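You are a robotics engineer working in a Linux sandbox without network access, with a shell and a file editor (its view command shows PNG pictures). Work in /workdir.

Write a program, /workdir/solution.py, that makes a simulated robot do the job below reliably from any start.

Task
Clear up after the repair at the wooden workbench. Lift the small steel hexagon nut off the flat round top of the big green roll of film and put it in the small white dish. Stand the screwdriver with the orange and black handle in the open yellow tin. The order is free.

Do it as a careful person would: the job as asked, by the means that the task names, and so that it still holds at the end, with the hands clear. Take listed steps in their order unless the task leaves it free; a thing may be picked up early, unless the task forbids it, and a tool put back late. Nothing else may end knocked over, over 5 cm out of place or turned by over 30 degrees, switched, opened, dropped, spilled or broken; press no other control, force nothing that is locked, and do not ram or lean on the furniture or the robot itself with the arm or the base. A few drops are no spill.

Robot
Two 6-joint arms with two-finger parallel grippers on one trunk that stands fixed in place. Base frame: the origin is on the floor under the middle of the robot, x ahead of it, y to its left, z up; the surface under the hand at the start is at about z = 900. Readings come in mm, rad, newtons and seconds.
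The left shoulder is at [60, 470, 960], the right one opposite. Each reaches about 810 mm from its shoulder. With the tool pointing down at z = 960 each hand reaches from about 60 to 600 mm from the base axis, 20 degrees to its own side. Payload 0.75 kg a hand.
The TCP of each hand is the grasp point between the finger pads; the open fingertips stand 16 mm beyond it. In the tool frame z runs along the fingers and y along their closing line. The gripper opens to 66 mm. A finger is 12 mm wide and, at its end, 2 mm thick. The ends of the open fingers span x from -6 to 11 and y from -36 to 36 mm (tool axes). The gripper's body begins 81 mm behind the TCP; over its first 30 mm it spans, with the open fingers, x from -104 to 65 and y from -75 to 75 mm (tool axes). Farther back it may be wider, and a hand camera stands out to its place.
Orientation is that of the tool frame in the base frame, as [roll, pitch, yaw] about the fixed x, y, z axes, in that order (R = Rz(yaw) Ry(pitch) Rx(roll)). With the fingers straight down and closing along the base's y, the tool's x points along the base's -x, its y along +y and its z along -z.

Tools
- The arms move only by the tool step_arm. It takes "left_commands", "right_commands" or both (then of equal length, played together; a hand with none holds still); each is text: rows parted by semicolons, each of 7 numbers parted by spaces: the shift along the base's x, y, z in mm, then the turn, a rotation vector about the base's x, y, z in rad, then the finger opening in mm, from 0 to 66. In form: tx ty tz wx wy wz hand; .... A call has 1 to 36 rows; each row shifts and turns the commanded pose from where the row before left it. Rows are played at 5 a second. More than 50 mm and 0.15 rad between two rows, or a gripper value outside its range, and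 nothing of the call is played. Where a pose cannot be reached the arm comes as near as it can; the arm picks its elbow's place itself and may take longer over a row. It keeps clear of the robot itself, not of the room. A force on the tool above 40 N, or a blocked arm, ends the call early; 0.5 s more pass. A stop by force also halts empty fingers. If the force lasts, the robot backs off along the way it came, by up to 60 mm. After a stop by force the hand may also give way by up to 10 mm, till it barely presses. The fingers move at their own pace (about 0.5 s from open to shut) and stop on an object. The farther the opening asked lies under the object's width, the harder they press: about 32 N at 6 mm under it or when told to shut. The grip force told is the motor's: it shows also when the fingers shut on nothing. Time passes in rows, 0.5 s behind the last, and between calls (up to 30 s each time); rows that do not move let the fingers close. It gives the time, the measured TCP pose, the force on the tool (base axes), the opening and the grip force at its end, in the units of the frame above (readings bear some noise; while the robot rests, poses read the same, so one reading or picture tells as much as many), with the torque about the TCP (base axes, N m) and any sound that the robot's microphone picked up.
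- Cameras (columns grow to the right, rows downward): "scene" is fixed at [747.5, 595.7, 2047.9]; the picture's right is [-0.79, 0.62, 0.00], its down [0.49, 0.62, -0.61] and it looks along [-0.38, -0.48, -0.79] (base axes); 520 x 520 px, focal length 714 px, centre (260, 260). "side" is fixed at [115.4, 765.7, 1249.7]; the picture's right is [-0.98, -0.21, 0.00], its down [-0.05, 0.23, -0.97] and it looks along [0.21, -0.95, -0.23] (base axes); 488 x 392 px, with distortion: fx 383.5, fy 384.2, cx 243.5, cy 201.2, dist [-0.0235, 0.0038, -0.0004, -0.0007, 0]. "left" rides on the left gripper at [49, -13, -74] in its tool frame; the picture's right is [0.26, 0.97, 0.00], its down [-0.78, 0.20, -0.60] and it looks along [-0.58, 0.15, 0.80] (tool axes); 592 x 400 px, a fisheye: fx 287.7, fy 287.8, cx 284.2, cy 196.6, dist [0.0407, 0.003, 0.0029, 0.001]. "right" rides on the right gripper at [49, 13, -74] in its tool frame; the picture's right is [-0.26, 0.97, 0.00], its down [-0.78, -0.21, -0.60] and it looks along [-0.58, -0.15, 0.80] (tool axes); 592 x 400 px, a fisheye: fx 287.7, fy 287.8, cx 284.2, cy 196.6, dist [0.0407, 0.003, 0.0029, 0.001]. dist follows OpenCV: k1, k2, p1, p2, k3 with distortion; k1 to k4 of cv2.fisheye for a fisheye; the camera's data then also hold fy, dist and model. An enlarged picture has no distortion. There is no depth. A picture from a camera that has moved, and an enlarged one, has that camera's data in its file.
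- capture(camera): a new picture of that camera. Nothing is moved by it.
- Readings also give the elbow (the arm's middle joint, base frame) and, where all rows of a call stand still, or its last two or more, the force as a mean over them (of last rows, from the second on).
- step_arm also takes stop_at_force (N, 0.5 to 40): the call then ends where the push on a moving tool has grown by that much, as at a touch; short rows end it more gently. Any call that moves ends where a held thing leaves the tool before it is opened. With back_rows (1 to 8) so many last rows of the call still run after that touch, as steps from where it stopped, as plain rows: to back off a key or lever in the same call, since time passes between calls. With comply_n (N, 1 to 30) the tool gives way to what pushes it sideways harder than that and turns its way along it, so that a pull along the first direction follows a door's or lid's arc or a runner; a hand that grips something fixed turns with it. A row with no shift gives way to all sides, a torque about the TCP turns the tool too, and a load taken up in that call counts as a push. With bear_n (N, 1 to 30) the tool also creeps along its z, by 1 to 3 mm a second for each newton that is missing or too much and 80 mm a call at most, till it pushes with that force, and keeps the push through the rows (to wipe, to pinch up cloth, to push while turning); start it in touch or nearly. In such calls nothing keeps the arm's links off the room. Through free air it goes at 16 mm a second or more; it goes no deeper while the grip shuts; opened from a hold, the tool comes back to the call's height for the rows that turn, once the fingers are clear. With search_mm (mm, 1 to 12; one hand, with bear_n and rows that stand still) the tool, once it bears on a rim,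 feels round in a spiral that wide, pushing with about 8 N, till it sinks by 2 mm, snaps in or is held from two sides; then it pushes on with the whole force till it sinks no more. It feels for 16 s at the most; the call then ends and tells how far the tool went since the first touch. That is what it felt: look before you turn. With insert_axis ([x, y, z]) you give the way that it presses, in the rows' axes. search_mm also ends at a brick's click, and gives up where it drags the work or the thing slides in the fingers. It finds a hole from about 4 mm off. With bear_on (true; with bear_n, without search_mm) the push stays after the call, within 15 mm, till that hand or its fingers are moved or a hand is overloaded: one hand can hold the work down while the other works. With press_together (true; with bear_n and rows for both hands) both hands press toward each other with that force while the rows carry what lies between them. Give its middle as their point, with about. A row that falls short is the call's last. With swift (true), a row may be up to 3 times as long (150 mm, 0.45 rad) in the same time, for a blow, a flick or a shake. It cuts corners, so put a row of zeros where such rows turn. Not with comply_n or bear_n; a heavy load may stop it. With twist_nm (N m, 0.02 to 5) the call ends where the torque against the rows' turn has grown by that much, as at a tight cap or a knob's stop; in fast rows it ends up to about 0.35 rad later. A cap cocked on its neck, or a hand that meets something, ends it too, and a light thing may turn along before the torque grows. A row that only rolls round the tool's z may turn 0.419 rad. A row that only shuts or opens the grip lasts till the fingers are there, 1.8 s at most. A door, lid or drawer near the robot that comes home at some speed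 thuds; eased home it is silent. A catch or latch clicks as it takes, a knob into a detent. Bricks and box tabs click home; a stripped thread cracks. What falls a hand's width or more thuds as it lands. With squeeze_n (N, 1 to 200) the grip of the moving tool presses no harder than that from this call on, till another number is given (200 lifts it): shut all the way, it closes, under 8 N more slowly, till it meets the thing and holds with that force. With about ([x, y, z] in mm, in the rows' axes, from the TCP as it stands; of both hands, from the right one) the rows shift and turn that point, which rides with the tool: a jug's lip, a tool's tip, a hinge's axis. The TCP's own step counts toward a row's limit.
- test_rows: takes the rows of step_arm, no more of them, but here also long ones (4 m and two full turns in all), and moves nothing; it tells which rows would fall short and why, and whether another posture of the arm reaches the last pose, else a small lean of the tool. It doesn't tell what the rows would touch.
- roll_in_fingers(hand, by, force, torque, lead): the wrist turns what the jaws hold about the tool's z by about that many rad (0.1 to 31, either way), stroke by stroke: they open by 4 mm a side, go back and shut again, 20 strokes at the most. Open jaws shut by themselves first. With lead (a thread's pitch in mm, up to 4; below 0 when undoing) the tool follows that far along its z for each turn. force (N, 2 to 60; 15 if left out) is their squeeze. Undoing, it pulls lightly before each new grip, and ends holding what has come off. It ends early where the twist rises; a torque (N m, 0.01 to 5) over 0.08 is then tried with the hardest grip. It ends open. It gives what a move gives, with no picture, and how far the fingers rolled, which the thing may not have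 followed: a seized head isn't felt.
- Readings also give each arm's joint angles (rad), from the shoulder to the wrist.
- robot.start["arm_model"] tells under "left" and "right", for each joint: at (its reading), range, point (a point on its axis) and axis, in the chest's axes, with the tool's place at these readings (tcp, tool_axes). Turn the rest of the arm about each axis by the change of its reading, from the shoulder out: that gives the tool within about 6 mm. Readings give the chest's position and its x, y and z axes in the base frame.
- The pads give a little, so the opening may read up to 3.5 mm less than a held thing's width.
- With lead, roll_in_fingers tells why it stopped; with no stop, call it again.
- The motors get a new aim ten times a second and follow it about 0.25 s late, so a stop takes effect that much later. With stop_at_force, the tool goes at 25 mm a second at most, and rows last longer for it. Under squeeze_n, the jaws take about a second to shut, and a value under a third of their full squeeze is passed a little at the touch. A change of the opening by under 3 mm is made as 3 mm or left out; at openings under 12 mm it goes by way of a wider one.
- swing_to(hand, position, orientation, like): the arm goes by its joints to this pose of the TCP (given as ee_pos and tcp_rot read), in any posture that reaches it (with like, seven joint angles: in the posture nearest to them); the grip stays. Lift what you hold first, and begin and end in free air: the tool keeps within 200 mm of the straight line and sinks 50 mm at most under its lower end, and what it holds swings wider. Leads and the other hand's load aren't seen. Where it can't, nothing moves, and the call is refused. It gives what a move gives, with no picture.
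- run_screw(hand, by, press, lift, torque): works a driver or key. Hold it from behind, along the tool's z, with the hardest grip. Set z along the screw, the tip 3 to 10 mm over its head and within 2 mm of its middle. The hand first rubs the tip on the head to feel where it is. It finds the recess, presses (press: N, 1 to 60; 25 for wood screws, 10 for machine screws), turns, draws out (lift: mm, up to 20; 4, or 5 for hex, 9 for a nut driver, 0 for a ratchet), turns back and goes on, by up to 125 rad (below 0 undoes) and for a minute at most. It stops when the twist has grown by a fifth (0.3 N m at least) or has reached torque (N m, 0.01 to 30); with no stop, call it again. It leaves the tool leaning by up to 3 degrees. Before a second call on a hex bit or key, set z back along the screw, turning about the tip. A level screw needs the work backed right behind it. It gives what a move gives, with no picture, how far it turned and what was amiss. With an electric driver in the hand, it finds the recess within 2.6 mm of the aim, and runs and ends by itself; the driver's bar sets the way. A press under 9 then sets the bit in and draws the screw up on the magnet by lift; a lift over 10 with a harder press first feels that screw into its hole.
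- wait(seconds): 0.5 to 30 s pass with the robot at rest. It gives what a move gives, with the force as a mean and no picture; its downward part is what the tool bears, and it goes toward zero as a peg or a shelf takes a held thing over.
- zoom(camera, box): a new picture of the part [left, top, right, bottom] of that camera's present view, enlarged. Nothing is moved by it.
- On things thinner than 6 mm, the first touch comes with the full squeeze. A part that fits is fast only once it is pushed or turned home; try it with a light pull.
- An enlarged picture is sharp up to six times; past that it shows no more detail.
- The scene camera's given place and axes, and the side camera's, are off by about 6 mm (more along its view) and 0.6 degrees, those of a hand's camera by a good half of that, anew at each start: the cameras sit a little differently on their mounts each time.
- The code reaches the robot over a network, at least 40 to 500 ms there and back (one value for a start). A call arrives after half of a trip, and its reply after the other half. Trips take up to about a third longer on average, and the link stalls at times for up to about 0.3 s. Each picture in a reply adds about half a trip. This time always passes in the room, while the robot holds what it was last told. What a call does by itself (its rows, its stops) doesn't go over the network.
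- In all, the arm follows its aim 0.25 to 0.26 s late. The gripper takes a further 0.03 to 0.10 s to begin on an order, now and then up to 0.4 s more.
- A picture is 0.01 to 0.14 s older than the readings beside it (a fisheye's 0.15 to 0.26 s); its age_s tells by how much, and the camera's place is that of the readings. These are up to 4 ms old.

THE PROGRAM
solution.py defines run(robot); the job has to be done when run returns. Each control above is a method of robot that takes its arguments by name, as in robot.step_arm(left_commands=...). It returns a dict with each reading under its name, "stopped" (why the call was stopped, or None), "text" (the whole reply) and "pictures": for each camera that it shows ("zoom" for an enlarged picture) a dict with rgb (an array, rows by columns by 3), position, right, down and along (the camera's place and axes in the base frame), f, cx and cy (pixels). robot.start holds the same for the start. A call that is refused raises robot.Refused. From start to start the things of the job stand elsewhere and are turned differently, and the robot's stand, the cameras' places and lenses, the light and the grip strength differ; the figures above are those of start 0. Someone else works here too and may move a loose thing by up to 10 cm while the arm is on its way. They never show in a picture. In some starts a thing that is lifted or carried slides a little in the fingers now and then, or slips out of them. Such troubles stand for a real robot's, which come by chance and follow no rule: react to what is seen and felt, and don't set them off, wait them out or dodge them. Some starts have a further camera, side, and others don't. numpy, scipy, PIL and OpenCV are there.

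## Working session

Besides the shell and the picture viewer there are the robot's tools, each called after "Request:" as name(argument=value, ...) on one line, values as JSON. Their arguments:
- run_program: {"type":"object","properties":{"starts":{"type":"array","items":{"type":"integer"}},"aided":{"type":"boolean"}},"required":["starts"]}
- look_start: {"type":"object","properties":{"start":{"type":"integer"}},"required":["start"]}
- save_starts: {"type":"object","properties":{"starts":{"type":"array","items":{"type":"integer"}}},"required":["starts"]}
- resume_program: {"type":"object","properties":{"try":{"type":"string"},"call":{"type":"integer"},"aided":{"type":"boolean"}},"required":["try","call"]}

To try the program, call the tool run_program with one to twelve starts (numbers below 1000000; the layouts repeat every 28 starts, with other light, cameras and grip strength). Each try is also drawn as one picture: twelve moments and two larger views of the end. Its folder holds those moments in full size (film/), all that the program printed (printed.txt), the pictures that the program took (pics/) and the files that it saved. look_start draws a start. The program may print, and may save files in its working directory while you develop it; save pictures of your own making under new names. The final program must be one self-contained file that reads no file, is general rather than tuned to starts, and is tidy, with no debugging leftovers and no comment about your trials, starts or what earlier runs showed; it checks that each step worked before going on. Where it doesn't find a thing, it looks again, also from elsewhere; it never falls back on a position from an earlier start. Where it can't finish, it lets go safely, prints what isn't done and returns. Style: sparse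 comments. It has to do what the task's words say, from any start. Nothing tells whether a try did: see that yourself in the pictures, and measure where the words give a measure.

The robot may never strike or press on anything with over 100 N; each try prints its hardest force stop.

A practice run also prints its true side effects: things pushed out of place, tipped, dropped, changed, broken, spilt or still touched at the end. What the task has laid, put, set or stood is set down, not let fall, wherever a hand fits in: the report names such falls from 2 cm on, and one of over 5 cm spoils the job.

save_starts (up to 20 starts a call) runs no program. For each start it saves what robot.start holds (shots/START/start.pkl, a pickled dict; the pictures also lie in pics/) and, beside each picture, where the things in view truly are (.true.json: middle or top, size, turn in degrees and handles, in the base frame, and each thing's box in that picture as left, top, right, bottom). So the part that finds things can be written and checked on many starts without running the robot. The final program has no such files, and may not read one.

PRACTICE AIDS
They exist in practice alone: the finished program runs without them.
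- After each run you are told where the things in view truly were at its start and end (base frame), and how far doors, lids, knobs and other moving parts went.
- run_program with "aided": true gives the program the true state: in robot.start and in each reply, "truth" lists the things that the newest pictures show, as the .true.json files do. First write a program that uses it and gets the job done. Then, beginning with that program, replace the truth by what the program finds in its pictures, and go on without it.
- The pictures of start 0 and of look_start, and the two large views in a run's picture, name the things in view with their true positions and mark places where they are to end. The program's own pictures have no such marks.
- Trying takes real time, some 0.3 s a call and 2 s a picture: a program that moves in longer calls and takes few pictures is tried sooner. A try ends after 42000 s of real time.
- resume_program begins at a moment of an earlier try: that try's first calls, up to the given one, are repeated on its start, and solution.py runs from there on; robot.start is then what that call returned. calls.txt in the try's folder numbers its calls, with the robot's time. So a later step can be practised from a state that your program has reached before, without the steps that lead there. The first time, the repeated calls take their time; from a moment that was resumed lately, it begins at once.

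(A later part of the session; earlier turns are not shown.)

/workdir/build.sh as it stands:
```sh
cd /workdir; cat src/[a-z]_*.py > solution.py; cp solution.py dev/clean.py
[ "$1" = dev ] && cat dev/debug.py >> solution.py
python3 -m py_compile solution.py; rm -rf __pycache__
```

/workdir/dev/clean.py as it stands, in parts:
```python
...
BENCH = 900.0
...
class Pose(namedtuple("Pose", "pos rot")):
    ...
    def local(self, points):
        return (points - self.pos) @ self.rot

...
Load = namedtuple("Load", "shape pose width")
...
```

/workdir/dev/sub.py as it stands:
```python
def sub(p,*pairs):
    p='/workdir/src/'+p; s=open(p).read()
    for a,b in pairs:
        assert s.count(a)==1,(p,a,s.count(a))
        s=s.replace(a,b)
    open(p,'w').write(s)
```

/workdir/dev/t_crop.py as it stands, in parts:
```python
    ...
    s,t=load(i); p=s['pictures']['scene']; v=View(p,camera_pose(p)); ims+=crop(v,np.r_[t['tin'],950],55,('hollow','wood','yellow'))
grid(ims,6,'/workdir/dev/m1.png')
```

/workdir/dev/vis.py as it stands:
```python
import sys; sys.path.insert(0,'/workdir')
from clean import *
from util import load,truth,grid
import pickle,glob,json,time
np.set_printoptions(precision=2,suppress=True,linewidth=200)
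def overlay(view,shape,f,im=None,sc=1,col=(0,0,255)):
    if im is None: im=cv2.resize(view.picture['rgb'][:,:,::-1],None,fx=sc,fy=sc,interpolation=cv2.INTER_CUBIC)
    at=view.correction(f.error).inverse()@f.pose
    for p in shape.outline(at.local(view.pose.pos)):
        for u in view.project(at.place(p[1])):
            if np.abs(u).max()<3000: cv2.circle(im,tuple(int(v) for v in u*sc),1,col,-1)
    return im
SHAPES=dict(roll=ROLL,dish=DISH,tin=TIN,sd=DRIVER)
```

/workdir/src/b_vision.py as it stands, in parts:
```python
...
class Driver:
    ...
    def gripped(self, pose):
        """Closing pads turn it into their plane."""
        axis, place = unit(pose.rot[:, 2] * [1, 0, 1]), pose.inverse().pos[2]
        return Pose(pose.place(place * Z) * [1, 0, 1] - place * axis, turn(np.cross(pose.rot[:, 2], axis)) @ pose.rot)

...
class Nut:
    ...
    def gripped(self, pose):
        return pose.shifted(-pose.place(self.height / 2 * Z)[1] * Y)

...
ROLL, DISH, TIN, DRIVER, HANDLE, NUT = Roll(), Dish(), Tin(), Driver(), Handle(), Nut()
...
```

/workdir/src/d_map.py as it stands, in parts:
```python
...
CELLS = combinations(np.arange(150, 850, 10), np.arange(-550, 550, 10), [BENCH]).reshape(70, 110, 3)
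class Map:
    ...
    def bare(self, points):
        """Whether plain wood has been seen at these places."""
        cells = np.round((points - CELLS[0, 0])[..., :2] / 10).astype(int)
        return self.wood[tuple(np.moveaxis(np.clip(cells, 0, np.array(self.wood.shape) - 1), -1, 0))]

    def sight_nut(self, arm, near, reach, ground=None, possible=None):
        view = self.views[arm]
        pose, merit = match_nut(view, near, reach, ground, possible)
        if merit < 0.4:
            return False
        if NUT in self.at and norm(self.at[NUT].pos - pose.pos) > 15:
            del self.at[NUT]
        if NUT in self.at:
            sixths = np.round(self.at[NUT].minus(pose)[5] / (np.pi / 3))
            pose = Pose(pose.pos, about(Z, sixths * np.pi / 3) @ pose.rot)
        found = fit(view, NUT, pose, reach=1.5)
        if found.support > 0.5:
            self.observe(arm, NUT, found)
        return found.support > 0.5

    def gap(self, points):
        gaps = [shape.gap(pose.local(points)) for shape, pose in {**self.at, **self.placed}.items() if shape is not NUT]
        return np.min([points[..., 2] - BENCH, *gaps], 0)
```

```bash
cd /workdir && cat src/e_bench.py src/f_job.py
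```

```text
# ---------------------------------------------------------------- the bench

SPOTS = combinations([400, 600], [-280, -80, 120, 300], [BENCH])

Plan = namedtuple("Plan", "cost arm goal way opening")
NO_PLAN = Plan(np.inf, None, None, None, None)


def cheapest(plans):
    return min(plans, key=lambda plan: plan.cost, default=NO_PLAN)


def downward(azimuth, pitch):
    return about(Z, azimuth) @ about(Y, np.pi - pitch)


class Bench(Map):
    """The moving and the looking that go by the map."""
    active = None

    def room(self, arm, q, opening):
        """The least share that any part of the arm has of the clearance that it should have."""
        points, radii, wanted = arm.parts(q, opening)
        return np.min((self.gap(points) - radii) / wanted, 1)

    def choose(self, arm, goals, ways, cost, opening, also=()):
        """The best of these goals, each to be come at from its way off."""
        stations = [arm.joints_for(goals.shifted(by)) for by in (0, ways / 4, ways, ways / 2, *also)]
        margins = np.min([np.minimum(q - LOWEST, HIGHEST - q) for q in stations], 0)
        torn = np.ptp(stations, axis=0).max(1) > 1.5
        cost = cost + np.sum(ramp(margins, 0.45, 0) ** 2 * [1, 1, 4, 2, 1.5, 2], 1) + 0.15 * norm(stations[2] - arm.joints)
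        cost[(margins.min(1) < 0.05) | torn] = np.inf
        best = NO_PLAN
        for some in np.array_split(np.argsort(cost), len(cost) // 60 + 1):
            if not len(some) or cost[some[0]] >= best.cost:
                break
            room = np.min([self.room(arm, q[some], opening) for q in stations], 0)
            total = np.where(room < 0.25, np.inf, cost[some] + 5 * ramp(room, 1, 0) + 20 * ramp(room, 0.5, 0))
            k = some[np.argmin(total)]
            best = cheapest([best, Plan(total.min(), arm, goals.pick(k), ways[k], opening)])
        return best

    def swing(self, arm, q):
        """Goes to that posture by the joints, in as low an arc as clears everything."""
        if np.any(q < LOWEST) or np.any(q > HIGHEST):
            raise Trouble(f"the {arm.side} arm doesn't reach there")
        if not arm.in_step:
            arm.get_in_step()
        share = np.linspace(0, 1, 60)
        direct = arm.joints + np.outer(share, q - arm.joints)
        run = np.r_[0, np.cumsum(norm(np.diff(arm.pose_at(direct).pos, axis=0)))]
        best, most = None, -np.inf
        for arc in (0, 0.06, 0.12, 0.2, 0.3, 0.45, 0.6):
            path = direct - arc * np.outer(np.sin(np.pi * share) ** 0.6, np.eye(6)[1])
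            points, radii, _ = arm.parts(path, max(arm.width, arm.opening))
            gap = np.min(self.gap(points) - radii, 1)
            if arm.load and arm.load.shape is DRIVER:
                axis = (arm.pose_at(path) @ arm.load.pose).place(np.linspace(-100 * Z, 100 * Z, 9))
                gap = np.minimum(gap, self.gap(axis).min(1) - 10)
            needed = np.minimum(40, np.minimum(gap[0] + 0.3 * run, gap[-1] + 0.3 * (run[-1] - run)) - 8)
            if np.min(gap - needed) > most:
                best, most = path, np.min(gap - needed)
            if most >= 0:
                break
        if most < -20:
            raise Trouble(f"the {arm.side} arm has no free way")
        arm.follow(best, 22.0 if arm.load else 32.0)

    def withdraw(self, arm):
        if arm.refuge:
            refuge, arm.refuge = arm.refuge, None
            arm.move(refuge, pace=15.0)

    def park(self, arm):
        self.withdraw(arm)
        if norm(arm.joints - PARKED) > 0.15:
            self.swing(arm, PARKED)

    def travel(self, arm, goal):
        for other in self.arms:
            if other is not arm:
                self.park(other)
        self.withdraw(arm)
        self.active = arm
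        self.swing(arm, arm.joints_for(goal))

    def overlook(self, spot, arms):
        azimuth, pitch, back = combinations(round_angles(24), np.radians(np.arange(-45, 50, 7.5)), [120, 170, 220]).T
        rot = downward(azimuth, pitch)
        goals = Pose(spot + 20 * rot[..., 0] - back[:, None] * rot[..., 2], rot)
        slant = 1 - unit((goals @ arms[0].mount).pos - spot)[:, 2]
        cost = np.where(goals.pos[:, 2] < BENCH + 185, np.inf, 6 * slant + np.abs(back - 170) / 100)
        return cheapest(self.choose(arm, goals, -10 * rot[..., 2], cost + 0.5 * (arm is not self.active), WIDE) for arm in arms)

    def find(self, shape, shows=None, near=None):
        """Looks from above where the thing was last known, and from there on all over the bench."""
        arms = [arm for arm in self.arms if arm.load] or self.arms
        self.sight(self.scene, shape)
        near = self.top(shape) if shape in self.at else near
        spots = list(SPOTS) if near is None else [near, *sorted(SPOTS, key=lambda spot: norm(spot - near))]
        for _ in range(len(spots) + 2):
            spot = spots.pop(0) if spots else SPOTS[0]
            plan = self.overlook(spot, arms)
            if np.isinf(plan.cost):
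                continue
            self.travel(plan.arm, plan.goal)
            if self.sight(plan.arm, shape) or shows and shows(plan.arm):
                if norm((self.top(shape) - spot)[:2]) < 110:
                    return
                spots.insert(0, self.top(shape))
        raise Trouble(f"the {shape.name} isn't to be seen")

    def top(self, shape):
        return self.at[shape].pos + shape.height * Z

    def track(self, arm, shape):
        before = self.at[shape]
        self.sight(self.scene)
        seen = self.sight(arm, shape) or shape is NUT and self.sight_nut(arm, self.at[NUT].pos, 15)
        if not seen and not (arm.load and self.hidden_from(arm, shape)):
            raise Trouble(f"the {shape.name} isn't where it was")
        change = self.at[shape].minus(before)
        if norm(change[:3]) > 30 or norm(change[3:]) > 0.35:
            raise Trouble(f"the {shape.name} has been moved")

    def close_in(self, shape, plan, stages, within):
        """Comes to the plan's goal by stages, looking at the thing again before each."""
        arm, grip = plan.arm, self.at[shape].inverse() @ plan.goal
        self.travel(arm, plan.goal.shifted(plan.way))
        for stage in stages:
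            self.track(arm, shape)
            goal = self.at[shape] @ grip
            if self.room(arm, arm.joints_for(goal.pick(None)), arm.width)[0] < 0.1:
                raise Trouble(f"there is no longer room at the {shape.name}")
            arm.refuge = goal.shifted(plan.way)
            if stage == 0 and norm(goal.pos - arm.tool.pos) < 1.5 * within:
                return
            arm.move(goal.shifted(stage * plan.way), within * (1 + 10 * stage))




# ---------------------------------------------------------------- the job

PAD = 3.4
TIPS = combinations([-1.4, 8.1], [0], [16])
LEAN = np.radians(20)
DETOUR = 6.0


def lowered(rot, point, to, lowest, level):
    """Tool poses that bring point over to, with the lowest of the given points on that level."""
    pos = to - rot @ point
    pos[:, 2] = level - np.min(rot[:, 2] @ lowest.T, 1)
    return Pose(pos, rot)


def driver_grips(places, pitches, rolls=(0,), skews=(0,), flips=(0,)):
    """Tool poses in the screwdriver's frame, and their costs; angles in degrees."""
    place, pitch, roll, skew, flip = combinations(places, *map(np.radians, (pitches, rolls, skews, flips))).T
    rot = about(Z, roll) @ about(Y, np.pi / 2 - pitch) @ about(Z, skew + flip)
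    pos = np.outer(place, Z) - PAD * rot[..., 0] - (6 + 18 * np.abs(roll) * (place < 0))[:, None] * rot[..., 2]
    return Pose(pos, rot), np.abs(place + 58) / 30 + 2 * (pitch - 0.15) ** 2 + 12 * roll ** 2 + 8 * skew ** 2


def leaning(tin, side, lean, off, spin=0.0):
    """Poses of the screwdriver with its tip on the tin's floor, off the middle away from the side it leans to."""
    rot = about(Z, side) @ about(Y, lean) @ about(Z, spin) @ about(X, np.pi)
    return Pose(tin.pos + TIN.floor * Z - off[:, None] * heading(side) - DRIVER.half * rot[..., 2], rot)


class Job(Bench):
    def holder(self):
        return next((arm for arm in self.arms if arm.load), None)

    def check_hold(self, arm):
        if arm.load and arm.width < min(0.6 * arm.load.width, arm.load.width - 2):
            shape, pose, _ = arm.load
            self.put(shape, shape.fallen(arm.tool @ pose))
            arm.load = None
            raise Trouble(f"the {shape.name} has slipped out")

    def take(self, shape, plan, within, widths):
        if np.isinf(plan.cost):
            raise Trouble(f"no hand gets at the {shape.name}")
        arm = plan.arm
        self.withdraw(arm)
        arm.grip(plan.opening)
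        self.close_in(shape, plan, [0.3, 0, 0, 0], within)
        arm.grip(0)
        if not widths[0] < arm.width < widths[1]:
            arm.grip(plan.opening)
            raise Trouble(f"the fingers have missed the {shape.name}")
        arm.load = Load(shape, shape.gripped(arm.tool.inverse() @ self.at.pop(shape)), arm.width)
        self.withdraw(arm)
        self.check_hold(arm)
        return arm

    def release(self, arm, opening, into=None):
        self.check_hold(arm)
        shape, pose, _ = arm.load
        if into is TIN:
            self.placed[shape] = arm.tool @ pose
        elif not into:
            self.put(shape, shape.fallen(arm.tool @ pose))
        arm.load = None
        arm.grip(opening)
        self.withdraw(arm)
        arm.grip(WIDE)

    def lay_down(self, arm):
        """Lays what the hand holds on bare wood."""
        self.sight(self.scene)
        plan = self.plan_driver_down(arm) if arm.load.shape is DRIVER else self.plan_nut_aside(arm)
        if np.isinf(plan.cost):
            raise Trouble(f"there is no free place for the {arm.load.shape.name}")
        lying = plan.goal @ arm.load.pose
        self.travel(arm, plan.goal.shifted(plan.way))
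        for stage in (0.3, 0):
            self.sight(arm)
            goal = lying @ arm.load.pose.inverse()
            arm.refuge = goal.shifted(plan.way)
            arm.move(goal.shifted(stage * plan.way), 2 + 10 * stage)
        arm.refuge = goal.shifted(-100 * goal.rot[:, 2])
        self.release(arm, min(arm.width + 26, WIDE))

    # ------------------------------------------------------------ the nut

    def plan_nut_grasp(self, arm):
        nut = self.at[NUT]
        flat, skew, pitch = combinations(round_angles(6), [-0.2, 0, 0.2], np.radians(np.arange(-45, 46, 5))).T
        rot = nut.rot @ downward(flat + skew, pitch)
        goals = lowered(rot, np.array([PAD, 0, 13]), nut.pos, TIPS, nut.pos[2] + 1)
        cost = 8 * skew ** 2 + 3 * pitch ** 2 + 3 * (1 - unit((goals @ arm.mount).pos - nut.pos)[:, 2])
        return self.choose(arm, goals, -80 * rot[..., 2], cost + 3 * (arm is not self.active), 40)

    def plan_nut_down(self, arm, centre, offsets):
        azimuth, pitch, k = combinations(round_angles(24), np.radians(np.arange(-40, 41, 8)), range(len(offsets))).T
        rot, offset, nut = downward(azimuth, pitch), offsets[k.astype(int)], arm.load.pose
        corners = nut.place(np.vstack([circle(NUT.radius, z, 6) for z in (0, NUT.height)]))
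        goals = lowered(rot, corners.mean(0), centre + offset, np.vstack([TIPS, corners]), centre[2] + 2)
        cost = norm(offset) / 15 + pitch ** 2 + 8 * (1 - (rot @ nut.rot)[:, 2, 2])
        return self.choose(arm, goals, -90 * rot[..., 2], cost, 28)

    def plan_nut_aside(self, arm):
        spots = combinations(np.arange(340, 600, 50), np.arange(-260, 260, 50), [BENCH])
        spots = spots[self.bare(spots[:, None] + circle(35, 0, 8)).all(1)]
        return cheapest(self.plan_nut_down(arm, spot, ORIGIN[None]) for spot in spots)

    def nut_shows(self, arm):
        eye, ahead = arm.camera.pos, arm.camera.rot[:, 2]
        below = np.r_[(eye + ahead * (eye[2] - BENCH) / max(-ahead[2], 0.7))[:2], BENCH]
        return self.sight_nut(arm, self.top(ROLL), 96, "pale") or self.sight_nut(arm, below, 220, "wood", self.bare)

    def clear_nut(self):
        """Takes the nut one round further and tells whether it is seen in the dish."""
        arm = self.holder()
        if not arm:
            self.find(DISH)
            if self.sight_nut(self.active, self.at[DISH].pos + DISH.floor * Z, 30):
                return True
            if ROLL not in self.at:
                self.find(ROLL)
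            self.find(NUT, self.nut_shows, self.top(ROLL) - 40 * X)
            arm = self.take(NUT, cheapest(self.plan_nut_grasp(arm) for arm in self.arms), 1.5, (4, 21))
        offsets = np.vstack([ORIGIN, circle(8, 0, 6), circle(15, 0, 8)])
        plan = self.plan_nut_down(arm, self.at[DISH].pos + DISH.floor * Z, offsets)
        if np.isinf(plan.cost):
            self.lay_down(arm)
        else:
            self.close_in(DISH, plan, [0.5, 0.1, 0], 1.5)
            self.release(arm, arm.width + 12, DISH)
        return False

    # ------------------------------------------------------------ the screwdriver

    def plan_standing(self, arm, held):
        side, lean, off, spin = combinations(round_angles(12), [LEAN], [20], round_angles(24)).T
        goals = leaning(self.at[TIN], side, lean, off, spin).shifted(4 * Z) @ held.inverse()
        ways = 20 * heading(side) + (TIN.height + 25) * Z
        return self.choose(arm, goals, ways, 4 * goals.rot[:, 2, 1] ** 2, WIDE, [-90 * goals.rot[..., 2]])

    def plan_grasp(self, arm, opening, *choices):
        grips, cost = driver_grips(*choices)
        goals = self.at[DRIVER] @ grips
        ways = (-100 * unit(grips.rot[..., 2] * [1, 1, share]) @ self.at[DRIVER].rot.T for share in (1, 0.4))
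        return cheapest(self.choose(arm, goals, way, cost + 0.3 * k, opening) for k, way in enumerate(ways))

    def plan_driver_grasp(self):
        """A grasp from which it goes straight into the tin, else any by which it can be laid nearer."""
        plans, rolls = [], np.arange(-16, 17, 4)
        for arm in self.arms:
            for pitch in np.arange(-30, 41, 5):
                plan = self.plan_grasp(arm, 58, [-70, -58, -45], [pitch], rolls)
                if plan.cost < cheapest(plans).cost:
                    then = self.plan_standing(arm, plan.goal.inverse() @ self.at[DRIVER])
                    plans.append(plan._replace(cost=plan.cost + then.cost))
        for arm in self.arms if cheapest(plans).cost > DETOUR else ():
            for opening, places in ((58, [-80, -58, -38, -12]), (28, [20, 55, 88])):
                plan = self.plan_grasp(arm, opening, places, np.arange(-55, 51, 5), rolls, np.arange(-30, 31, 15), [0, 180])
                plans.append(plan._replace(cost=plan.cost + DETOUR))
        return cheapest(plans)

    def plan_driver_down(self, arm):
        """A place on bare wood where the screwdriver is easy to take for the tin."""
        x, y, yaw, roll = combinations(np.arange(340, 600, 35), np.arange(-260, 200, 35), round_angles(18), np.linspace(-0.4, 0.4, 5)).T
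        lying = Pose(np.stack([x, y, np.full_like(x, DRIVER.level + 2)], 1), about(Z, yaw) @ about(Y, np.pi / 2))
        patch = lying.place(block((0, 0), (-35, 35), (-120, 120)))
        free = self.bare(patch).all(1) & (self.gap(patch + 10 * Z).min(1) > 20)
        lying, roll = lying.pick(free), roll[free]
        goals = lying @ Pose(ORIGIN, about(Z, roll)) @ arm.load.pose.inverse()
        again = lying @ driver_grips([-58], [10])[0].pick(0)
        q = min(self.arms, key=lambda taker: norm(taker.shoulder - self.at[TIN].pos)).joints_for(again)
        cost = 12 * goals.rot[:, 2, 1] ** 2 + 8 * np.sum(ramp(np.minimum(q - LOWEST, HIGHEST - q), 0.6, 0) ** 2, 1) \
            + 4 * ramp(self.gap(again.place(BODY)).min(1), 50, 0)
        return self.choose(arm, goals, np.tile(60 * Z, (len(cost), 1)), cost, min(arm.width + 26, WIDE), [-100 * goals.rot[..., 2]])

    def face_tin(self, arm, hover):
        """Goes to a pose near hover from which the tin's rim shows past the fingers and the handle."""
        offsets = combinations(np.arange(-120, 121, 30), np.arange(-120, 121, 30), [10, 50])
        goals = Pose(hover.pos + offsets, np.tile(hover.rot, (len(offsets), 1, 1)))
        rim = (arm.tool @ goals.inverse() @ self.at[TIN]).place(circle(TIN.radius, TIN.height, 24))
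        shown = self.views[arm].shows(None, rim).mean(1)
        plan = self.choose(arm, goals, 0 * offsets, norm(offsets) / 60 + 8 * ramp(shown, 0.6, 0), arm.width)
        self.travel(arm, plan.goal if np.isfinite(plan.cost) else hover)

    def standing(self, arm):
        """Whether the hand's last view shows the handle where it rests with the tip in the tin."""
        side, off = combinations(round_angles(60), [10, 20, 30, 38]).T
        found = search(self.views[arm], HANDLE, leaning(self.at[TIN], side, 0.255 + 0.008 * off, off))
        if not found or sureness(found) < 0.42:
            return False
        self.at.pop(DRIVER, None)
        self.placed[DRIVER] = found.pose
        return True

    def stand_driver(self):
        """Takes the screwdriver one round further and tells whether it is seen standing in the tin."""
        arm = self.holder()
        if not arm:
            self.find(TIN)
            if self.standing(self.active):
                return True
            self.find(DRIVER)
            arm = self.take(DRIVER, self.plan_driver_grasp(), 2.5, (1.5, 40))
        self.sight(arm)
        plan = self.plan_standing(arm, arm.load.pose)
        if np.isinf(plan.cost) or arm.load.pose.rot[0, 2] > -0.6 or arm.load.pose.inverse().pos[2] > -25:
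            self.lay_down(arm)
            return False
        self.face_tin(arm, plan.goal.shifted(plan.way))
        self.track(arm, TIN)
        plan = self.plan_standing(arm, arm.load.pose)
        if np.isinf(plan.cost):
            raise Trouble("the hand doesn't get over the tin")
        standing = self.at[TIN].inverse() @ plan.goal @ arm.load.pose
        self.travel(arm, plan.goal.shifted(plan.way))
        for stage in (0.55, 0.12, 0):
            self.track(arm, TIN)
            goal = self.at[TIN] @ standing @ arm.load.pose.inverse()
            arm.refuge = goal.shifted(plan.way)
            arm.move(goal.shifted(stage * plan.way), 3.5 + 20 * stage)
        self.check_hold(arm)
        arm.refuge = goal.shifted(-90 * goal.rot[:, 2])
        self.release(arm, WIDE, TIN)
        self.sight(arm, TIN)
        return self.standing(arm)

    # ------------------------------------------------------------ the whole

    def recover(self):
        for arm in self.arms:
            with suppress(Trouble):
                self.check_hold(arm)
            self.withdraw(arm)
            if not arm.load and arm.opening < WIDE:
                arm.grip(WIDE)

    def clear_hands(self):
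        if self.holder():
            self.lay_down(self.holder())
        for arm in self.arms:
            self.park(arm)
        return True

    def attempt(self, step, rounds):
        for _ in range(rounds):
            try:
                self.recover()
                if step():
                    return True
            except (Trouble, self.robot.Refused) as why:
                print(f"Trying again: {why}")
        return False


def run(robot):
    job = Job(robot)
    job.attempt(job.clear_hands, 3)
    for step, what in ((job.clear_nut, "the nut is in the dish"), (job.stand_driver, "the screwdriver stands in the tin")):
        done = not job.holder() and job.attempt(step, 12)
        print("Done:" if done else "Not done:", what)
        if not done:
            job.attempt(job.clear_hands, 4)
    if not job.attempt(job.clear_hands, 4):
        print("Not done: the hands are clear")
```

```bash
cd /workdir && cat dev/debug.py && cat dev/sub.py dev/lg.sh dev/show.py && ls dev && ls | head -50 && cat dev/t_wood.py
```

```text
# ==== debugging hooks (development builds only)
import pickle, time, traceback
np.set_printoptions(precision=1, suppress=True, linewidth=220)
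_OUT = open('log.txt', 'w', buffering=1); _print = print
def print(*a):
    _print(*a, file=_OUT)
    if a and str(a[0]).lstrip().startswith(('Done', 'Not done', 'Trying', 'STOP', 'TEXT', 'Trace', 'cpu', 'MOVED', 'the ')): _print(*a)
_LOG = []; _S = {'truth': {}, 'ims': [], 'fits': [], 'clock': 0}
class _Robot:
    def __init__(s, r): s.r = r; s.start = r.start; s.Refused = r.Refused; s.note(r.start)
    def note(s, r):
        _S['clock'] = r.get('clock', _S['clock'])
        t = r.get('truth')
        if t:
            for x in t: _S['truth'][x['name']] = x
        for l in r['text'].split('\n'):
            if any(k in l.lower() for k in ('sound', 'heard', 'thud', 'short')): print('   TEXT', l[:300])
        if r.get('stopped'): print('   STOP', r['stopped'], '|', [l for l in r['text'].split('\n') if 'force' in l][:6])
        return r
    def __getattr__(s, n): return lambda **k: s.note(getattr(s.r, n)(**k))
def _true(shape):
    T = _S['truth']
    try:
        if shape is NUT: return np.array(T['nut']['centre']) - 4 * Z
        if shape is DISH: return np.r_[T['oven dish']['top'][:2], 900]
        if shape is TIN: return np.r_[T['tea tin']['centre'][:2], 900]
        if shape is DRIVER: return np.array(T['cross screwdriver']['centre'])
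    except KeyError: pass
_fit = fit
def fit(view, shape, pose, *a, **k):
    f = _fit(view, shape, pose, *a, **k)
    at = f.pose
    px = view.project(at.place(np.vstack([p[1] for p in shape.outline(at.local(view.pose.pos))])))
    _S['fits'].append((getattr(shape, 'name', 'fingers'), f, px)); return f
_match = match_nut
def match_nut(view, near, reach, *a):
    p, m = _match(view, near, reach, *a); print(f'     match_nut reach {reach}: {m:.2f}', p and p.pos); return p, m
def _picture(view, tag):
    im = np.ascontiguousarray(view.picture['rgb'][:, :, ::-1]); best = {}
    for n, f, px in _S['fits']:
        if n not in best or f.support > best[n][0].support: best[n] = f, px
    c, _ = cv2.findContours((view.free < .5).astype(np.uint8), cv2.RETR_LIST, cv2.CHAIN_APPROX_SIMPLE); cv2.drawContours(im, c, -1, (120, 60, 60), 1)
    for n, (f, px) in best.items():
        for u in px:
            if 0 <= u[0] < im.shape[1] and 0 <= u[1] < im.shape[0]: im[max(int(u[1]) - 1, 0):int(u[1]) + 1, max(int(u[0]) - 1, 0):int(u[0]) + 1] = (255, 0, 255) if f.support > .6 else (255, 255, 0)
    cv2.putText(im, f"{len(_S['ims'])} {tag}", (4, 16), 0, .55, (0, 0, 255), 2)
    _S['ims'].append(cv2.resize(im, (592, 400)) if im.shape[:2] != (400, 592) else im); _S['fits'] = []
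    return ' '.join(f'{n[:4]} {f.support:.2f}/{f.seen:.2f}' for n, (f, _) in best.items() if f.support > 0)
_sight = Map.sight
def sight(self, eye, target=None):
    _S['fits'] = []; r = None; side = getattr(eye, 'side', 'scene'); load = eye.load and (eye.load.shape.name, tuple(eye.load.pose))
    before = {k.name: tuple(v) for k, v in self.at.items()}
    try: r = _sight(self, eye, target); return r
    finally:
        n = target.name if target else '-'; view = self.views[eye]
        e = dict(picture=view.picture, side=side, target=n, truth=dict(_S['truth']), before=before, at={k.name: tuple(v) for k, v in self.at.items()}, camera=tuple(eye.camera), load=load, doubt=view.doubt, free=view.free > .5)
        if side != 'scene': e.update(reading=tuple(eye.chain(eye.joints)[2]), mount=tuple(eye.mount), width=eye.width, offsets=eye.offsets)
        _LOG.append(e)
        errs = ' '.join(f'{k.name[:3]}{(self.at[k].pos - _true(k))[:2]}' for k in self.at if _true(k) is not None) if _S['truth'] else ' '.join(f'{k.name[:3]}{v.pos[:2].round()}' for k, v in self.at.items())
        print(f"[{_S['clock']}] #{len(_S['ims'])} {side} {n} {r} |", _picture(view, n), '|', errs, *(('| dq', np.degrees(eye.offsets), 'tcp', eye.tool.pos) if side != 'scene' else ()))
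        if eye.load and eye.load.shape is DRIVER:
            p = eye.load.pose; t = _true(DRIVER); print('     load s', p.inverse().pos, 'axis', (p.rot[:, 2] * 100).round(), 'err', '' if t is None else (eye.tool @ p).pos - t)
Map.sight = sight
_sn = Map.sight_nut
def sight_nut(self, arm, *a):
    _S['fits'] = []; r = _sn(self, arm, *a)
    for n, f, px in _S['fits']:
        t = _true(NUT); print(f'     nut fit {f.support:.2f}/{f.seen:.2f} at', self.at[NUT].pos if r else None, 'err', self.at[NUT].pos - t if r and t is not None else '', 'tcp', arm.tool.pos)
        im = _S['ims'][-1]
        for u in px.astype(int):
            if 0 <= u[0] < 592 and 0 <= u[1] < 400: im[u[1], u[0]] = (0, 0, 255)
    return r
Map.sight_nut = sight_nut
_put = Map.put
def put(self, shape, pose):
    if shape in self.at: print('     MOVED', shape.name, self.at[shape].pos, '->', pose.pos)
    _put(self, shape, pose)
Map.put = put
_standing = Job.standing
def standing(self, arm):
    _S['fits'] = []; r = _standing(self, arm); print('     standing', r, [f'{f.support:.2f}/{f.seen:.2f}' for _, f, _ in _S['fits']], self.placed[DRIVER].rot[:, 2] * 100 if r else ''); return r
Job.standing = standing
_steer = Arm.steer
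def steer(self, aims, pace):
    _steer(self, aims, pace); _S.setdefault('lags', []).append(((self.joints - self.aim) * 1000).round())
Arm.steer = steer
_move = Arm.move
def move(self, goal, *a, **k):
    _S['lags'] = []; d = goal.pos - self.tool.pos; _move(self, goal, *a, **k)
    print(f"[{_S['clock']}]   move by {d} x{len(_S['lags'])} left {self.tool.pos - goal.pos} lag {_S['lags'][0]} {_S['lags'][-1]} w {self.width}")
Arm.move = move
_swing = Bench.swing
def swing(self, arm, q):
    _swing(self, arm, q); print(f"[{_S['clock']}]   swing {arm.side} to {np.degrees(q).round()} left {arm.tool.pos - arm.pose_at(q).pos} lag {_S['lags'][-1]} w {arm.width}")
Bench.swing = swing
_grip = Arm.grip
def grip(self, o): _grip(self, o); print(f"[{_S['clock']}]   grip {o:.0f} -> {self.width}")
Arm.grip = grip
_take = Job.take
def take(self, shape, plan, *a):
    plan.arm and print(f"take {shape.name} {plan.arm.side} cost {plan.cost:.1f} z {(plan.goal.rot[:, 2] * 100).round()} x {(plan.goal.rot[:, 0] * 100).round()} rel {(self.at[shape].inverse() @ plan.goal).pos}"); return _take(self, shape, plan, *a)
Job.take = take
_lay = Job.lay_down
def lay_down(self, arm):
    print('lay down'); cv2.imwrite('wood.png', self.wood.astype(np.uint8) * 255); return _lay(self, arm)
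Job.lay_down = lay_down
_run = run
def run(robot):
    t0 = time.process_time()
    try: _run(_Robot(robot))
    except Exception: print(traceback.format_exc())
    print('cpu', round(time.process_time() - t0), 'clock', _S['clock'])
    pickle.dump(_LOG, open('log.pkl', 'wb'))
    ims = _S['ims']
    for k in range(0, len(ims), 12):
        part = ims[k:k + 12]; part += [part[0] * 0] * (-len(part) % 3)
        cv2.imwrite(f'sheet{k // 12}.jpg', np.vstack([np.hstack(part[i:i + 3]) for i in range(0, len(part), 3)]), [cv2.IMWRITE_JPEG_QUALITY, 88])
def sub(p,*pairs):
    p='/workdir/src/'+p; s=open(p).read()
    for a,b in pairs:
        assert s.count(a)==1,(p,a,s.count(a))
        s=s.replace(a,b)
    open(p,'w').write(s)
# usage: lg.sh run from_pattern nlines
grep -v "scene - False" /workdir/runs/$1/log.txt | sed -n "/$2/,\$p" | head -${3:-40} | sed -E 's/ lag \[[^]]*\]( \[[^]]*\])?//; s/\| (tin|dis|scr|nut)\[.*\| dq/| dq/; s/  +/ /g' | cut -c1-200
# show.py run:index ...  -> /tmp/show.jpg (cells of the sheets)
import sys, cv2, numpy as np
from util import grid
ims=[]
for a in sys.argv[1:]:
    run,ks=a.split(':')
    for k in map(int,ks.split(',')):
        s=cv2.imread(f'/workdir/runs/{run}/sheet{k//12}.jpg'); r,c=divmod(k%12,3)
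        ims.append(s[r*400:r*400+400,c*592:c*592+592])
grid(ims,3 if len(ims)!=4 else 2,'/tmp/show.jpg')
clean.py
debug.py
kin.py
lg.sh
m1.png
m2.png
m3.png
m4.png
mont.py
show.py
stats.py
sub.py
summ.py
t_20.py
t_8.py
t_8b.py
t_8c.py
t_8d.py
t_body.py
t_close.py
t_crop.py
t_ekf.py
t_err.py
t_err2.py
t_false.py
t_fing.py
t_fing2.py
t_fixed.py
t_hold.py
t_moved.py
t_plan.py
t_sets.py
t_stand.py
t_wood.py
t_x.py
util.py
vis.py
build.sh
dev
old
pics
runs
shots
solution.py
src
start0
from t_sets import *
out=[]
for r in sys.argv[1:]:
    wood=np.zeros(CELLS.shape[:2],bool)
    for run,k,e,view in views(['../runs/'+r]):
        steep = unit(view.pose.pos - CELLS)[..., 2] > 0.5
        wood |= steep & (view.shows("wood", CELLS[:, :, None] + circle(8, 0, 8)).min(2) > 0.4)
        if e['load'] and e['load'][0]=='screwdriver': break
    im=cv2.cvtColor(cv2.resize(wood.astype(np.uint8)*200,None,fx=5,fy=5,interpolation=0),cv2.COLOR_GRAY2BGR)
    for n,t in e['truth'].items():
        p=np.array(t.get('centre') or t['top']); u=((p-CELLS[0,0])/2+2.5).astype(int); cv2.circle(im,(u[1],u[0]),3,(0,0,255),-1); cv2.putText(im,n[:8],(u[1],u[0]),0,.4,(0,0,255))
    out.append(im)
grid(out,3,'/tmp/show.jpg')
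```

View /workdir/start0/pics/000_scene.png

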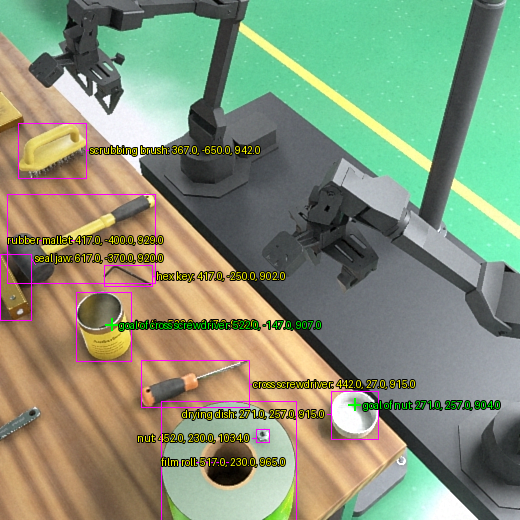

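```bash
cd /workdir && ls runs | tail -30 && cat shots/0/pics/*scene.true.json 2>/dev/null | head -c 3000; ls shots/0 shots/0/pics
```

```text
003_start0
004_start0
005_start0
006_start16
007_start16
008_start16
009_start15
010_start15
011_start1
012_start1
013_start8
014_start1
015_start1
015_start3
016_start1
016_start3
017_start0
017_start1
017_start2
017_start4
017_start5
017_start6
017_start7
017_start9
018_start11
018_start20
018_start21
018_start25
018_start7
018_start8
{"time_s": 0.0, "things": [{"name": "nut", "centre": [452.0, 230.0, 1034.0], "size": [19.0, 16.0, 8.0], "yaw": -90.0, "tilt": 0, "foot_top_z": [1030.0, 1038.0], "box": [256, 429, 269, 442]}, {"name": "oven dish", "top": [271.0, 257.0, 904.0], "size": [52.0, 52.0], "yaw": 19.0}, {"name": "cross screwdriver", "centre": [442.0, 27.0, 915.0], "size": [204.0, 34.0, 31.0], "yaw": 166.0, "tilt": 0, "foot_top_z": [900.0, 931.0], "handles": [[497.0, 13.0, 915.0]], "box": [141, 360, 249, 407]}, {"name": "tea tin", "centre": [522.0, -147.0, 952.0], "size": [82.0, 82.0, 105.0], "yaw": 51.0, "tilt": 0, "foot_top_z": [900.0, 1005.0], "box": [76, 292, 131, 361]}, {"name": "scrubbing brush", "centre": [367.0, -650.0, 942.0], "size": [163.0, 63.0, 84.0], "yaw": 0.0, "tilt": 0, "foot_top_z": [900.0, 984.0], "handles": [[357.0, -650.0, 975.0]], "box": [18, 123, 86, 178]}, {"name": "drying dish", "centre": [271.0, 257.0, 915.0], "size": [80.0, 78.0, 30.0], "yaw": 19.0, "tilt": 0, "foot_top_z": [900.0, 930.0], "box": [331, 391, 378, 439]}, {"name": "rubber mallet", "centre": [417.0, -400.0, 929.0], "size": [319.0, 101.0, 58.0], "yaw": 0.0, "tilt": 0, "foot_top_z": [900.0, 958.0], "handles": [[317.0, -400.0, 915.0]], "box": [7, 194, 155, 283]}, {"name": "hex key", "centre": [417.0, -250.0, 902.0], "size": [95.0, 36.0,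 5.0], "yaw": -70.0, "tilt": 0, "foot_top_z": [900.0, 905.0], "handles": [[400.0, -246.0, 902.0]], "box": [104, 265, 152, 286]}, {"name": "film roll", "centre": [517.0, 230.0, 965.0], "size": [200.0, 200.0, 130.0], "yaw": -90.0, "tilt": 0, "foot_top_z": [900.0, 1030.0], "box": [161, 401, 296, 520]}, {"name": "seal jaw", "centre": [617.0, -370.0, 920.0], "size": [140.0, 36.0, 40.0], "yaw": -96.0, "tilt": 0, "foot_top_z": [900.0, 940.0], "box": [0, 254, 31, 320]}, {"name": "pull wheel", "centre": [650.0, -540.0, 930.0], "size": [44.0, 44.0, 60.0], "yaw": -96.0, "tilt": 0, "foot_top_z": [900.0, 960.0]}]}shots/0:
pics
start.pkl

shots/0/pics:
000_left.json
000_left.png
000_left.true.json
000_right.json
000_right.png
000_right.true.json
000_scene.json
000_scene.png
000_scene.true.json
000_side.json
000_side.png
000_side.true.json
```

```bash
cd /workdir/dev && cat > /tmp/p.py <<'EOF'
import sys; sys.path.insert(0,'/workdir/dev')
from sub import sub
sub('d_map.py',
 ('''        """Whether plain wood has been seen at these places."""
        cells = np.round((points - CELLS[0, 0])[..., :2] / 10).astype(int)
        return self.wood[tuple(np.moveaxis(np.clip(cells, 0, np.array(self.wood.shape) - 1), -1, 0))]
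''','''        """Whether plain wood has been seen at these places, and nothing stands there now."""
        cells = np.clip(np.round((points - CELLS[0, 0])[..., :2] / 10).astype(int), 0, np.array(self.wood.shape) - 1)
        return self.wood[cells[..., 0], cells[..., 1]] & (self.gap(points * [1, 1, 0] + (BENCH + 15) * Z) > 8)
'''),
 ('''        if merit < 0.4:''','''        if merit < (0.5 if ground == "wood" else 0.4):'''))
sub('f_job.py',
 ('''        arm.load = Load(shape, shape.gripped(''','''        if shape is DRIVER:
            self.wood |= DRIVER.gap(self.at[DRIVER].local(CELLS)) < 25
        arm.load = Load(shape, shape.gripped('''))
EOF
python3 /tmp/p.py && cd .. && sh build.sh dev
```

```text
(no output)
```

Request:
run_program(starts=[11,36,10,12,13,14], aided=true)

```text
start 11: the program ran to its end; ended at 155 s after 108 calls; force stops 0; side effects: none; picture: runs/019_start11/film.png
truly, at the start (base frame, mm): nut middle [535.0, 205.0, 1034.0], turned -90.0 degrees; oven dish top [413.0, 60.0, 904.0], turned -65.0 degrees; cross screwdriver middle [550.0, -50.0, 915.0], turned 178.0 degrees; tea tin middle [577.0, -193.0, 952.0], turned 87.0 degrees; drying dish middle [413.0, 60.0, 915.0], turned -65.0 degrees; scrubbing brush middle [417.0, -700.0, 942.0], turned 0.0 degrees; hex key middle [500.0, -275.0, 902.0], turned -70.0 degrees; rubber mallet middle [500.0, -425.0, 929.0], turned 0.0 degrees; film roll middle [600.0, 205.0, 965.0], turned -90.0 degrees
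truly, at the end (base frame, mm): nut middle [411.0, 59.0, 908.0], turned -89.0 degrees; oven dish top [413.0, 60.0, 904.0], turned -65.0 degrees; cross screwdriver middle [591.0, -192.0, 994.0], turned 178.0 degrees; tea tin middle [577.0, -193.0, 952.0], turned 87.0 degrees; scrubbing brush middle [417.0, -700.0, 942.0], turned 0.0 degrees; hex key middle [500.0, -275.0, 902.0], turned -70.0 degrees; rubber mallet middle [500.0, -425.0, 929.0], turned 0.0 degrees
Done: the nut is in the dish
Done: the screwdriver stands in the tin
cpu 7 clock 154.8

start 36: the program ran to its end; ended at 165 s after 119 calls; force stops 0; side effects: none; picture: runs/019_start36/film.png
truly, at the start (base frame, mm): nut middle [594.0, 130.0, 1034.0], turned -90.0 degrees; oven dish top [499.0, 167.0, 904.0], turned 167.0 degrees; cross screwdriver middle [665.0, -94.0, 915.0], turned -99.0 degrees; tea tin middle [548.0, -187.0, 952.0], turned 74.0 degrees
truly, at the end (base frame, mm): nut middle [495.0, 167.0, 908.0], turned 14.0 degrees; oven dish top [499.0, 167.0, 904.0], turned 167.0 degrees; cross screwdriver middle [665.0, -94.0, 915.0], turned -99.0 degrees; tea tin middle [548.0, -187.0, 952.0], turned 74.0 degrees; hex key middle [559.0, -350.0, 902.0], turned -70.0 degrees; scrubbing brush middle [517.0, -750.0, 942.0], turned 0.0 degrees; rubber mallet middle [559.0, -500.0, 929.0], turned 0.0 degrees; drying dish middle [499.0, 167.0, 915.0], turned 167.0 degrees
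Done: the nut is in the dish
Trying again: no hand gets at the screwdriver
Trying again: no hand gets at the screwdriver
Trying again: no hand gets at the screwdriver
Trying again: no hand gets at the screwdriver
Trying again: no hand gets at the screwdriver
Trying again: no hand gets at the screwdriver
Trying again: no hand gets at the screwdriver
Trying again: no hand gets at the screwdriver
Trying again: no hand gets at the screwdriver
Trying again: no hand gets at the screwdriver
Trying again: no hand gets at the screwdriver
Trying again: no hand gets at the screwdriver
Not done: the screwdriver stands in the tin
cpu 13 clock 164.7

start 10: the program ran to its end; ended at 210 s after 141 calls; force stops 0; side effects: none; picture: runs/019_start10/film.png
truly, at the start (base frame, mm): nut middle [535.0, 80.0, 1034.0], turned -90.0 degrees; oven dish top [440.0, 53.0, 904.0], turned 94.0 degrees; cross screwdriver middle [358.0, -77.0, 915.0], turned 168.0 degrees; tea tin middle [436.0, -208.0, 952.0], turned -136.0 degrees; drying dish middle [440.0, 53.0, 915.0], turned 94.0 degrees; hex key middle [500.0, -400.0, 902.0], turned -70.0 degrees
truly, at the end (base frame, mm): nut middle [439.0, 52.0, 908.0], turned -1.0 degrees; oven dish top [440.0, 53.0, 904.0], turned 94.0 degrees; cross screwdriver middle [448.0, -216.0, 994.0], turned 151.0 degrees; tea tin middle [436.0, -208.0, 952.0], turned -136.0 degrees; hex key middle [500.0, -400.0, 902.0], turned -70.0 degrees; scrubbing brush middle [417.0, -750.0, 942.0], turned 0.0 degrees; rubber mallet middle [500.0, -550.0, 929.0], turned 0.0 degrees
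Done: the nut is in the dish
Trying again: the screwdriver isn't where it was
     MOVED screwdriver [359.7 -75.3 914.2] -> [ 442.5 -126.3  915.5]
Done: the screwdriver stands in the tin
cpu 11 clock 209.6

start 12: the program ran to its end; ended at 175 s after 113 calls; force stops 0; side effects: none; picture: runs/019_start12/film.png
truly, at the start (base frame, mm): nut middle [433.0, 180.0, 1034.0], turned -90.0 degrees; oven dish top [294.0, 160.0, 904.0], turned -103.0 degrees; cross screwdriver middle [312.0, -9.0, 915.0], turned -101.0 degrees; tea tin middle [501.0, -229.0, 952.0], turned 103.0 degrees; drying dish middle [294.0, 160.0, 915.0], turned -103.0 degrees; rubber mallet middle [398.0, -450.0, 929.0], turned 0.0 degrees; hex key middle [398.0, -300.0, 902.0], turned -70.0 degrees; scrubbing brush middle [367.0, -700.0, 942.0], turned 0.0 degrees; film roll middle [498.0, 180.0, 965.0], turned -90.0 degrees; seal jaw middle [598.0, -420.0, 920.0], turned -96.0 degrees; pull wheel middle [650.0, -590.0, 930.0], turned -96.0 degrees
truly, at the end (base frame, mm): nut middle [293.0, 159.0, 908.0], turned -149.0 degrees; oven dish top [294.0, 160.0, 904.0], turned -103.0 degrees; cross screwdriver middle [502.0, -215.0, 994.0], turned -93.0 degrees; tea tin middle [501.0, -229.0, 952.0], turned 103.0 degrees; rubber mallet middle [398.0, -450.0, 929.0], turned 0.0 degrees; hex key middle [398.0, -300.0, 902.0], turned -70.0 degrees; scrubbing brush middle [367.0, -700.0, 942.0], turned 0.0 degrees; seal jaw middle [598.0, -420.0, 920.0], turned -96.0 degrees; drying dish middle [294.0, 160.0, 915.0], turned -103.0 degrees; film roll middle [497.0, 180.0, 965.0], turned -90.0 degrees; pull wheel middle [650.0, -590.0, 930.0], turned -96.0 degrees
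Trying again: the nut isn't where it was
Done: the nut is in the dish
Done: the screwdriver stands in the tin
cpu 11 clock 174.4

start 13: the program ran to its end; ended at 108 s after 81 calls; force stops 0; side effects: none; picture: runs/019_start13/film.png
truly, at the start (base frame, mm): nut middle [470.0, 130.0, 1034.0], turned -90.0 degrees; oven dish top [327.0, 80.0, 904.0], turned 18.0 degrees; cross screwdriver middle [500.0, -145.0, 915.0], turned 57.0 degrees; tea tin middle [356.0, -144.0, 952.0], turned 3.0 degrees; drying dish middle [327.0, 80.0, 915.0], turned 18.0 degrees; hex key middle [435.0, -350.0, 902.0], turned -70.0 degrees; film roll middle [535.0, 130.0, 965.0], turned -90.0 degrees
truly, at the end (base frame, mm): nut middle [328.0, 82.0, 908.0], turned -107.0 degrees; oven dish top [327.0, 80.0, 904.0], turned 18.0 degrees; cross screwdriver middle [371.0, -150.0, 994.0], turned 153.0 degrees; tea tin middle [358.0, -145.0, 952.0], turned 3.0 degrees; hex key middle [435.0, -350.0, 902.0], turned -70.0 degrees; rubber mallet middle [435.0, -500.0, 929.0], turned 0.0 degrees; scrubbing brush middle [416.0, -750.0, 942.0], turned 0.0 degrees; seal jaw middle [635.0, -470.0, 920.0], turned -96.0 degrees
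Done: the nut is in the dish
Done: the screwdriver stands in the tin
cpu 6 clock 107.6

start 14: the program ran to its end; ended at 98 s after 77 calls; force stops 0; side effects: none; picture: runs/019_start14/film.png
truly, at the start (base frame, mm): nut middle [462.0, 130.0, 1034.0], turned -90.0 degrees; oven dish top [329.0, 172.0, 904.0], turned 80.0 degrees; cross screwdriver middle [310.0, -81.0, 915.0], turned 86.0 degrees; tea tin middle [404.0, -162.0, 952.0], turned 138.0 degrees; hex key middle [427.0, -350.0, 902.0], turned -70.0 degrees; rubber mallet middle [427.0, -500.0, 929.0], turned 0.0 degrees; scrubbing brush middle [417.0, -750.0, 942.0], turned 0.0 degrees; seal jaw middle [627.0, -470.0, 920.0], turned -96.0 degrees
truly, at the end (base frame, mm): nut middle [330.0, 175.0, 908.0], turned -104.0 degrees; oven dish top [329.0, 172.0, 904.0], turned 80.0 degrees; cross screwdriver middle [417.0, -170.0, 994.0], turned 147.0 degrees; tea tin middle [406.0, -163.0, 952.0], turned 138.0 degrees; hex key middle [427.0, -350.0, 902.0], turned -70.0 degrees; rubber mallet middle [427.0, -500.0, 929.0], turned 0.0 degrees; scrubbing brush middle [417.0, -750.0, 942.0], turned 0.0 degrees; drying dish middle [329.0, 172.0, 915.0], turned 80.0 degrees; seal jaw middle [627.0, -470.0, 920.0], turned -96.0 degrees
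Done: the nut is in the dish
Done: the screwdriver stands in the tin
cpu 7 clock 98.1
```

```bash
cd /workdir && sh dev/lg.sh 019_start36 "Done: the nut" 22; cat dev/t_plan.py
```

```text
Done: the nut is in the dish
[67.5] #18 scene tin True | film 0.94/1.00 scre 0.99/1.00 tin 0.97/1.00 | tin[ 5.1 -2.5] scr[ 4.6 -0.7] dis[ 4.6 -2. ] nut[ 4.3 -2.7]
[75.7] swing left to [ 0. -19. 91. 0. 109. 0.] left [ 0.2 -0.8 6.5] w 66.0
[82.9] swing right to [ 18. 18. 50. 19. 88. 142.] left [-0.4 -3. 2.8] w 66.0
[82.9] #19 right tin True | fing 0.88/1.00 tin 0.93/1.00 | dq [-1. -1.2 0.5 1.6 -1.6 0.1] tcp [ 520.6 -254.3 1176.4]
 standing False ['0.00/1.00', '0.00/1.00', '0.00/0.99', '0.00/1.00'] 
[82.9] #20 scene screwdriver True | film 0.95/1.00 tin 0.97/1.00 dish 1.00/1.00 scre 0.97/1.00 | tin[ 5.2 -2.1] scr[ 4.8 -0.5] dis[ 4.6 -1.5] nut[ 4.3 -2.3]
[85.9] swing right to [ 17. 28. 55. 31. 68. 131.] left [-1.9 0.1 2.5] w 66.0
[85.9] #21 right screwdriver True | fing 0.86/1.00 film 0.96/0.16 tin 0.91/0.82 dish 0.82/1.00 scre 0.93/1.00 | dq [-0.5 -1.2 0.8 1. -1.8 -1.3] tcp [ 595.7 -214.3 1100.3]
Trying again: no hand gets at the screwdriver
[85.9] #22 scene tin True | film 0.95/1.00 dish 1.00/1.00 scre 0.97/1.00 tin 0.96/0.87 | tin[ 5. -3.2] scr[ 4.6 -2.1] dis[ 4.3 -2.5] nut[ 4. -3.4]
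[89.5] swing right to [ 19. 20. 49. 18. 90. 143.] left [ 0.9 -1.2 -3.5] w 66.0
[89.5] #23 right tin True | fing 0.85/1.00 dish 0.93/0.28 scre 0.90/0.29 tin 0.89/1.00 | dq [-0.5 -1.6 1.3 1. -2.3 -1.6] tcp [ 519.2 -249.3 1160.4]
 standing False ['0.00/1.00', '0.00/1.00', '0.00/0.90'] 
[89.5] #24 scene screwdriver True | film 0.95/1.00 tin 0.97/1.00 dish 1.00/1.00 scre 0.97/1.00 | tin[ 4.8 -2.4] scr[ 4.9 -3. ] dis[ 4.2 -2.2] nut[ 4. -3.3]
[92.5] swing right to [ 16. 28. 54. 32. 69. 132.] left [-1.4 -0.8 4.8] w 66.0
[92.5] #25 right screwdriver True | fing 0.86/1.00 film 0.94/0.21 tin 0.90/0.82 dish 0.78/1.00 scre 0.93/1.00 | dq [-0.6 -1.4 1.2 1.1 -2. -1.7] tcp [ 598.2 -221.3 1104.5]
Trying again: no hand gets at the screwdriver
[92.5] #26 scene tin True | film 0.95/1.00 dish 1.00/1.00 scre 0.98/1.00 tin 0.94/0.96 | tin[ 4.2 -2.6] scr[ 5.3 -2.4] dis[ 4.4 -2.2] nut[ 4. -3.1]
[95.9] swing right to [ 19. 20. 49. 18. 90. 143.] left [ 3.5 -0.3 -3.5] w 66.0
[95.9] #27 right tin True | fing 0.85/1.00 dish 1.00/0.28 scre 0.93/0.28 tin 0.93/1.00 | dq [-0.6 -1.4 1.1 1.1 -2.1 -1.7] tcp [ 521.9 -248. 1159.5]
 standing False ['0.00/1.00', '0.00/1.00', '0.00/0.94'] 
from vis import *
class R: pass
def setup(i):
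    s,t=load(i); r=R(); r.start=s; j=Job(r)
    for a in j.arms: a.joints=PARKED
    I=np.eye(3)
    j.at={ROLL:Pose(np.r_[t['roll'],900.],I),TIN:Pose(np.r_[t['tin'],900.],I),DISH:Pose(np.r_[t['dish'],900.],I),DRIVER:Pose(np.r_[t['sd'],915.5],about(Z,t['yaw'])@about(Y,np.pi/2)),NUT:Pose(np.r_[t['nut'],1030.],about(Z,np.pi/2))}
    j.active=j.arms[0]
    return j,t
def show(p,ref=None):
    if np.isinf(p.cost): return 'NONE'
    return f"{p.arm.side[0]} {p.cost:4.1f} tilt {np.degrees(np.arccos(-p.goal.rot[2,2])):3.0f} q {np.degrees(p.arm.joints_for(p.goal)).round()[2:]}"+('' if ref is None else f" s {(ref.inverse()@p.goal).pos[2]:.0f} b {np.degrees(np.arcsin((ref.inverse()@p.goal).rot[2,2])):.0f}")
if __name__=='__main__':
  for i in range(28):
    j,t=setup(i); t0=time.time(); g=j.plan_driver_grasp(); h=g.goal.inverse()@j.at[DRIVER]
    print(i,show(g,j.at[DRIVER]),g.opening,'x',h.rot[:,2].round(2),'room %.2f'%j.room(g.arm,g.arm.joints_for(g.goal.pick(None)),g.opening)[0],'| tin',show(j.plan_standing(g.arm,h)),round(time.time()-t0,1))
```

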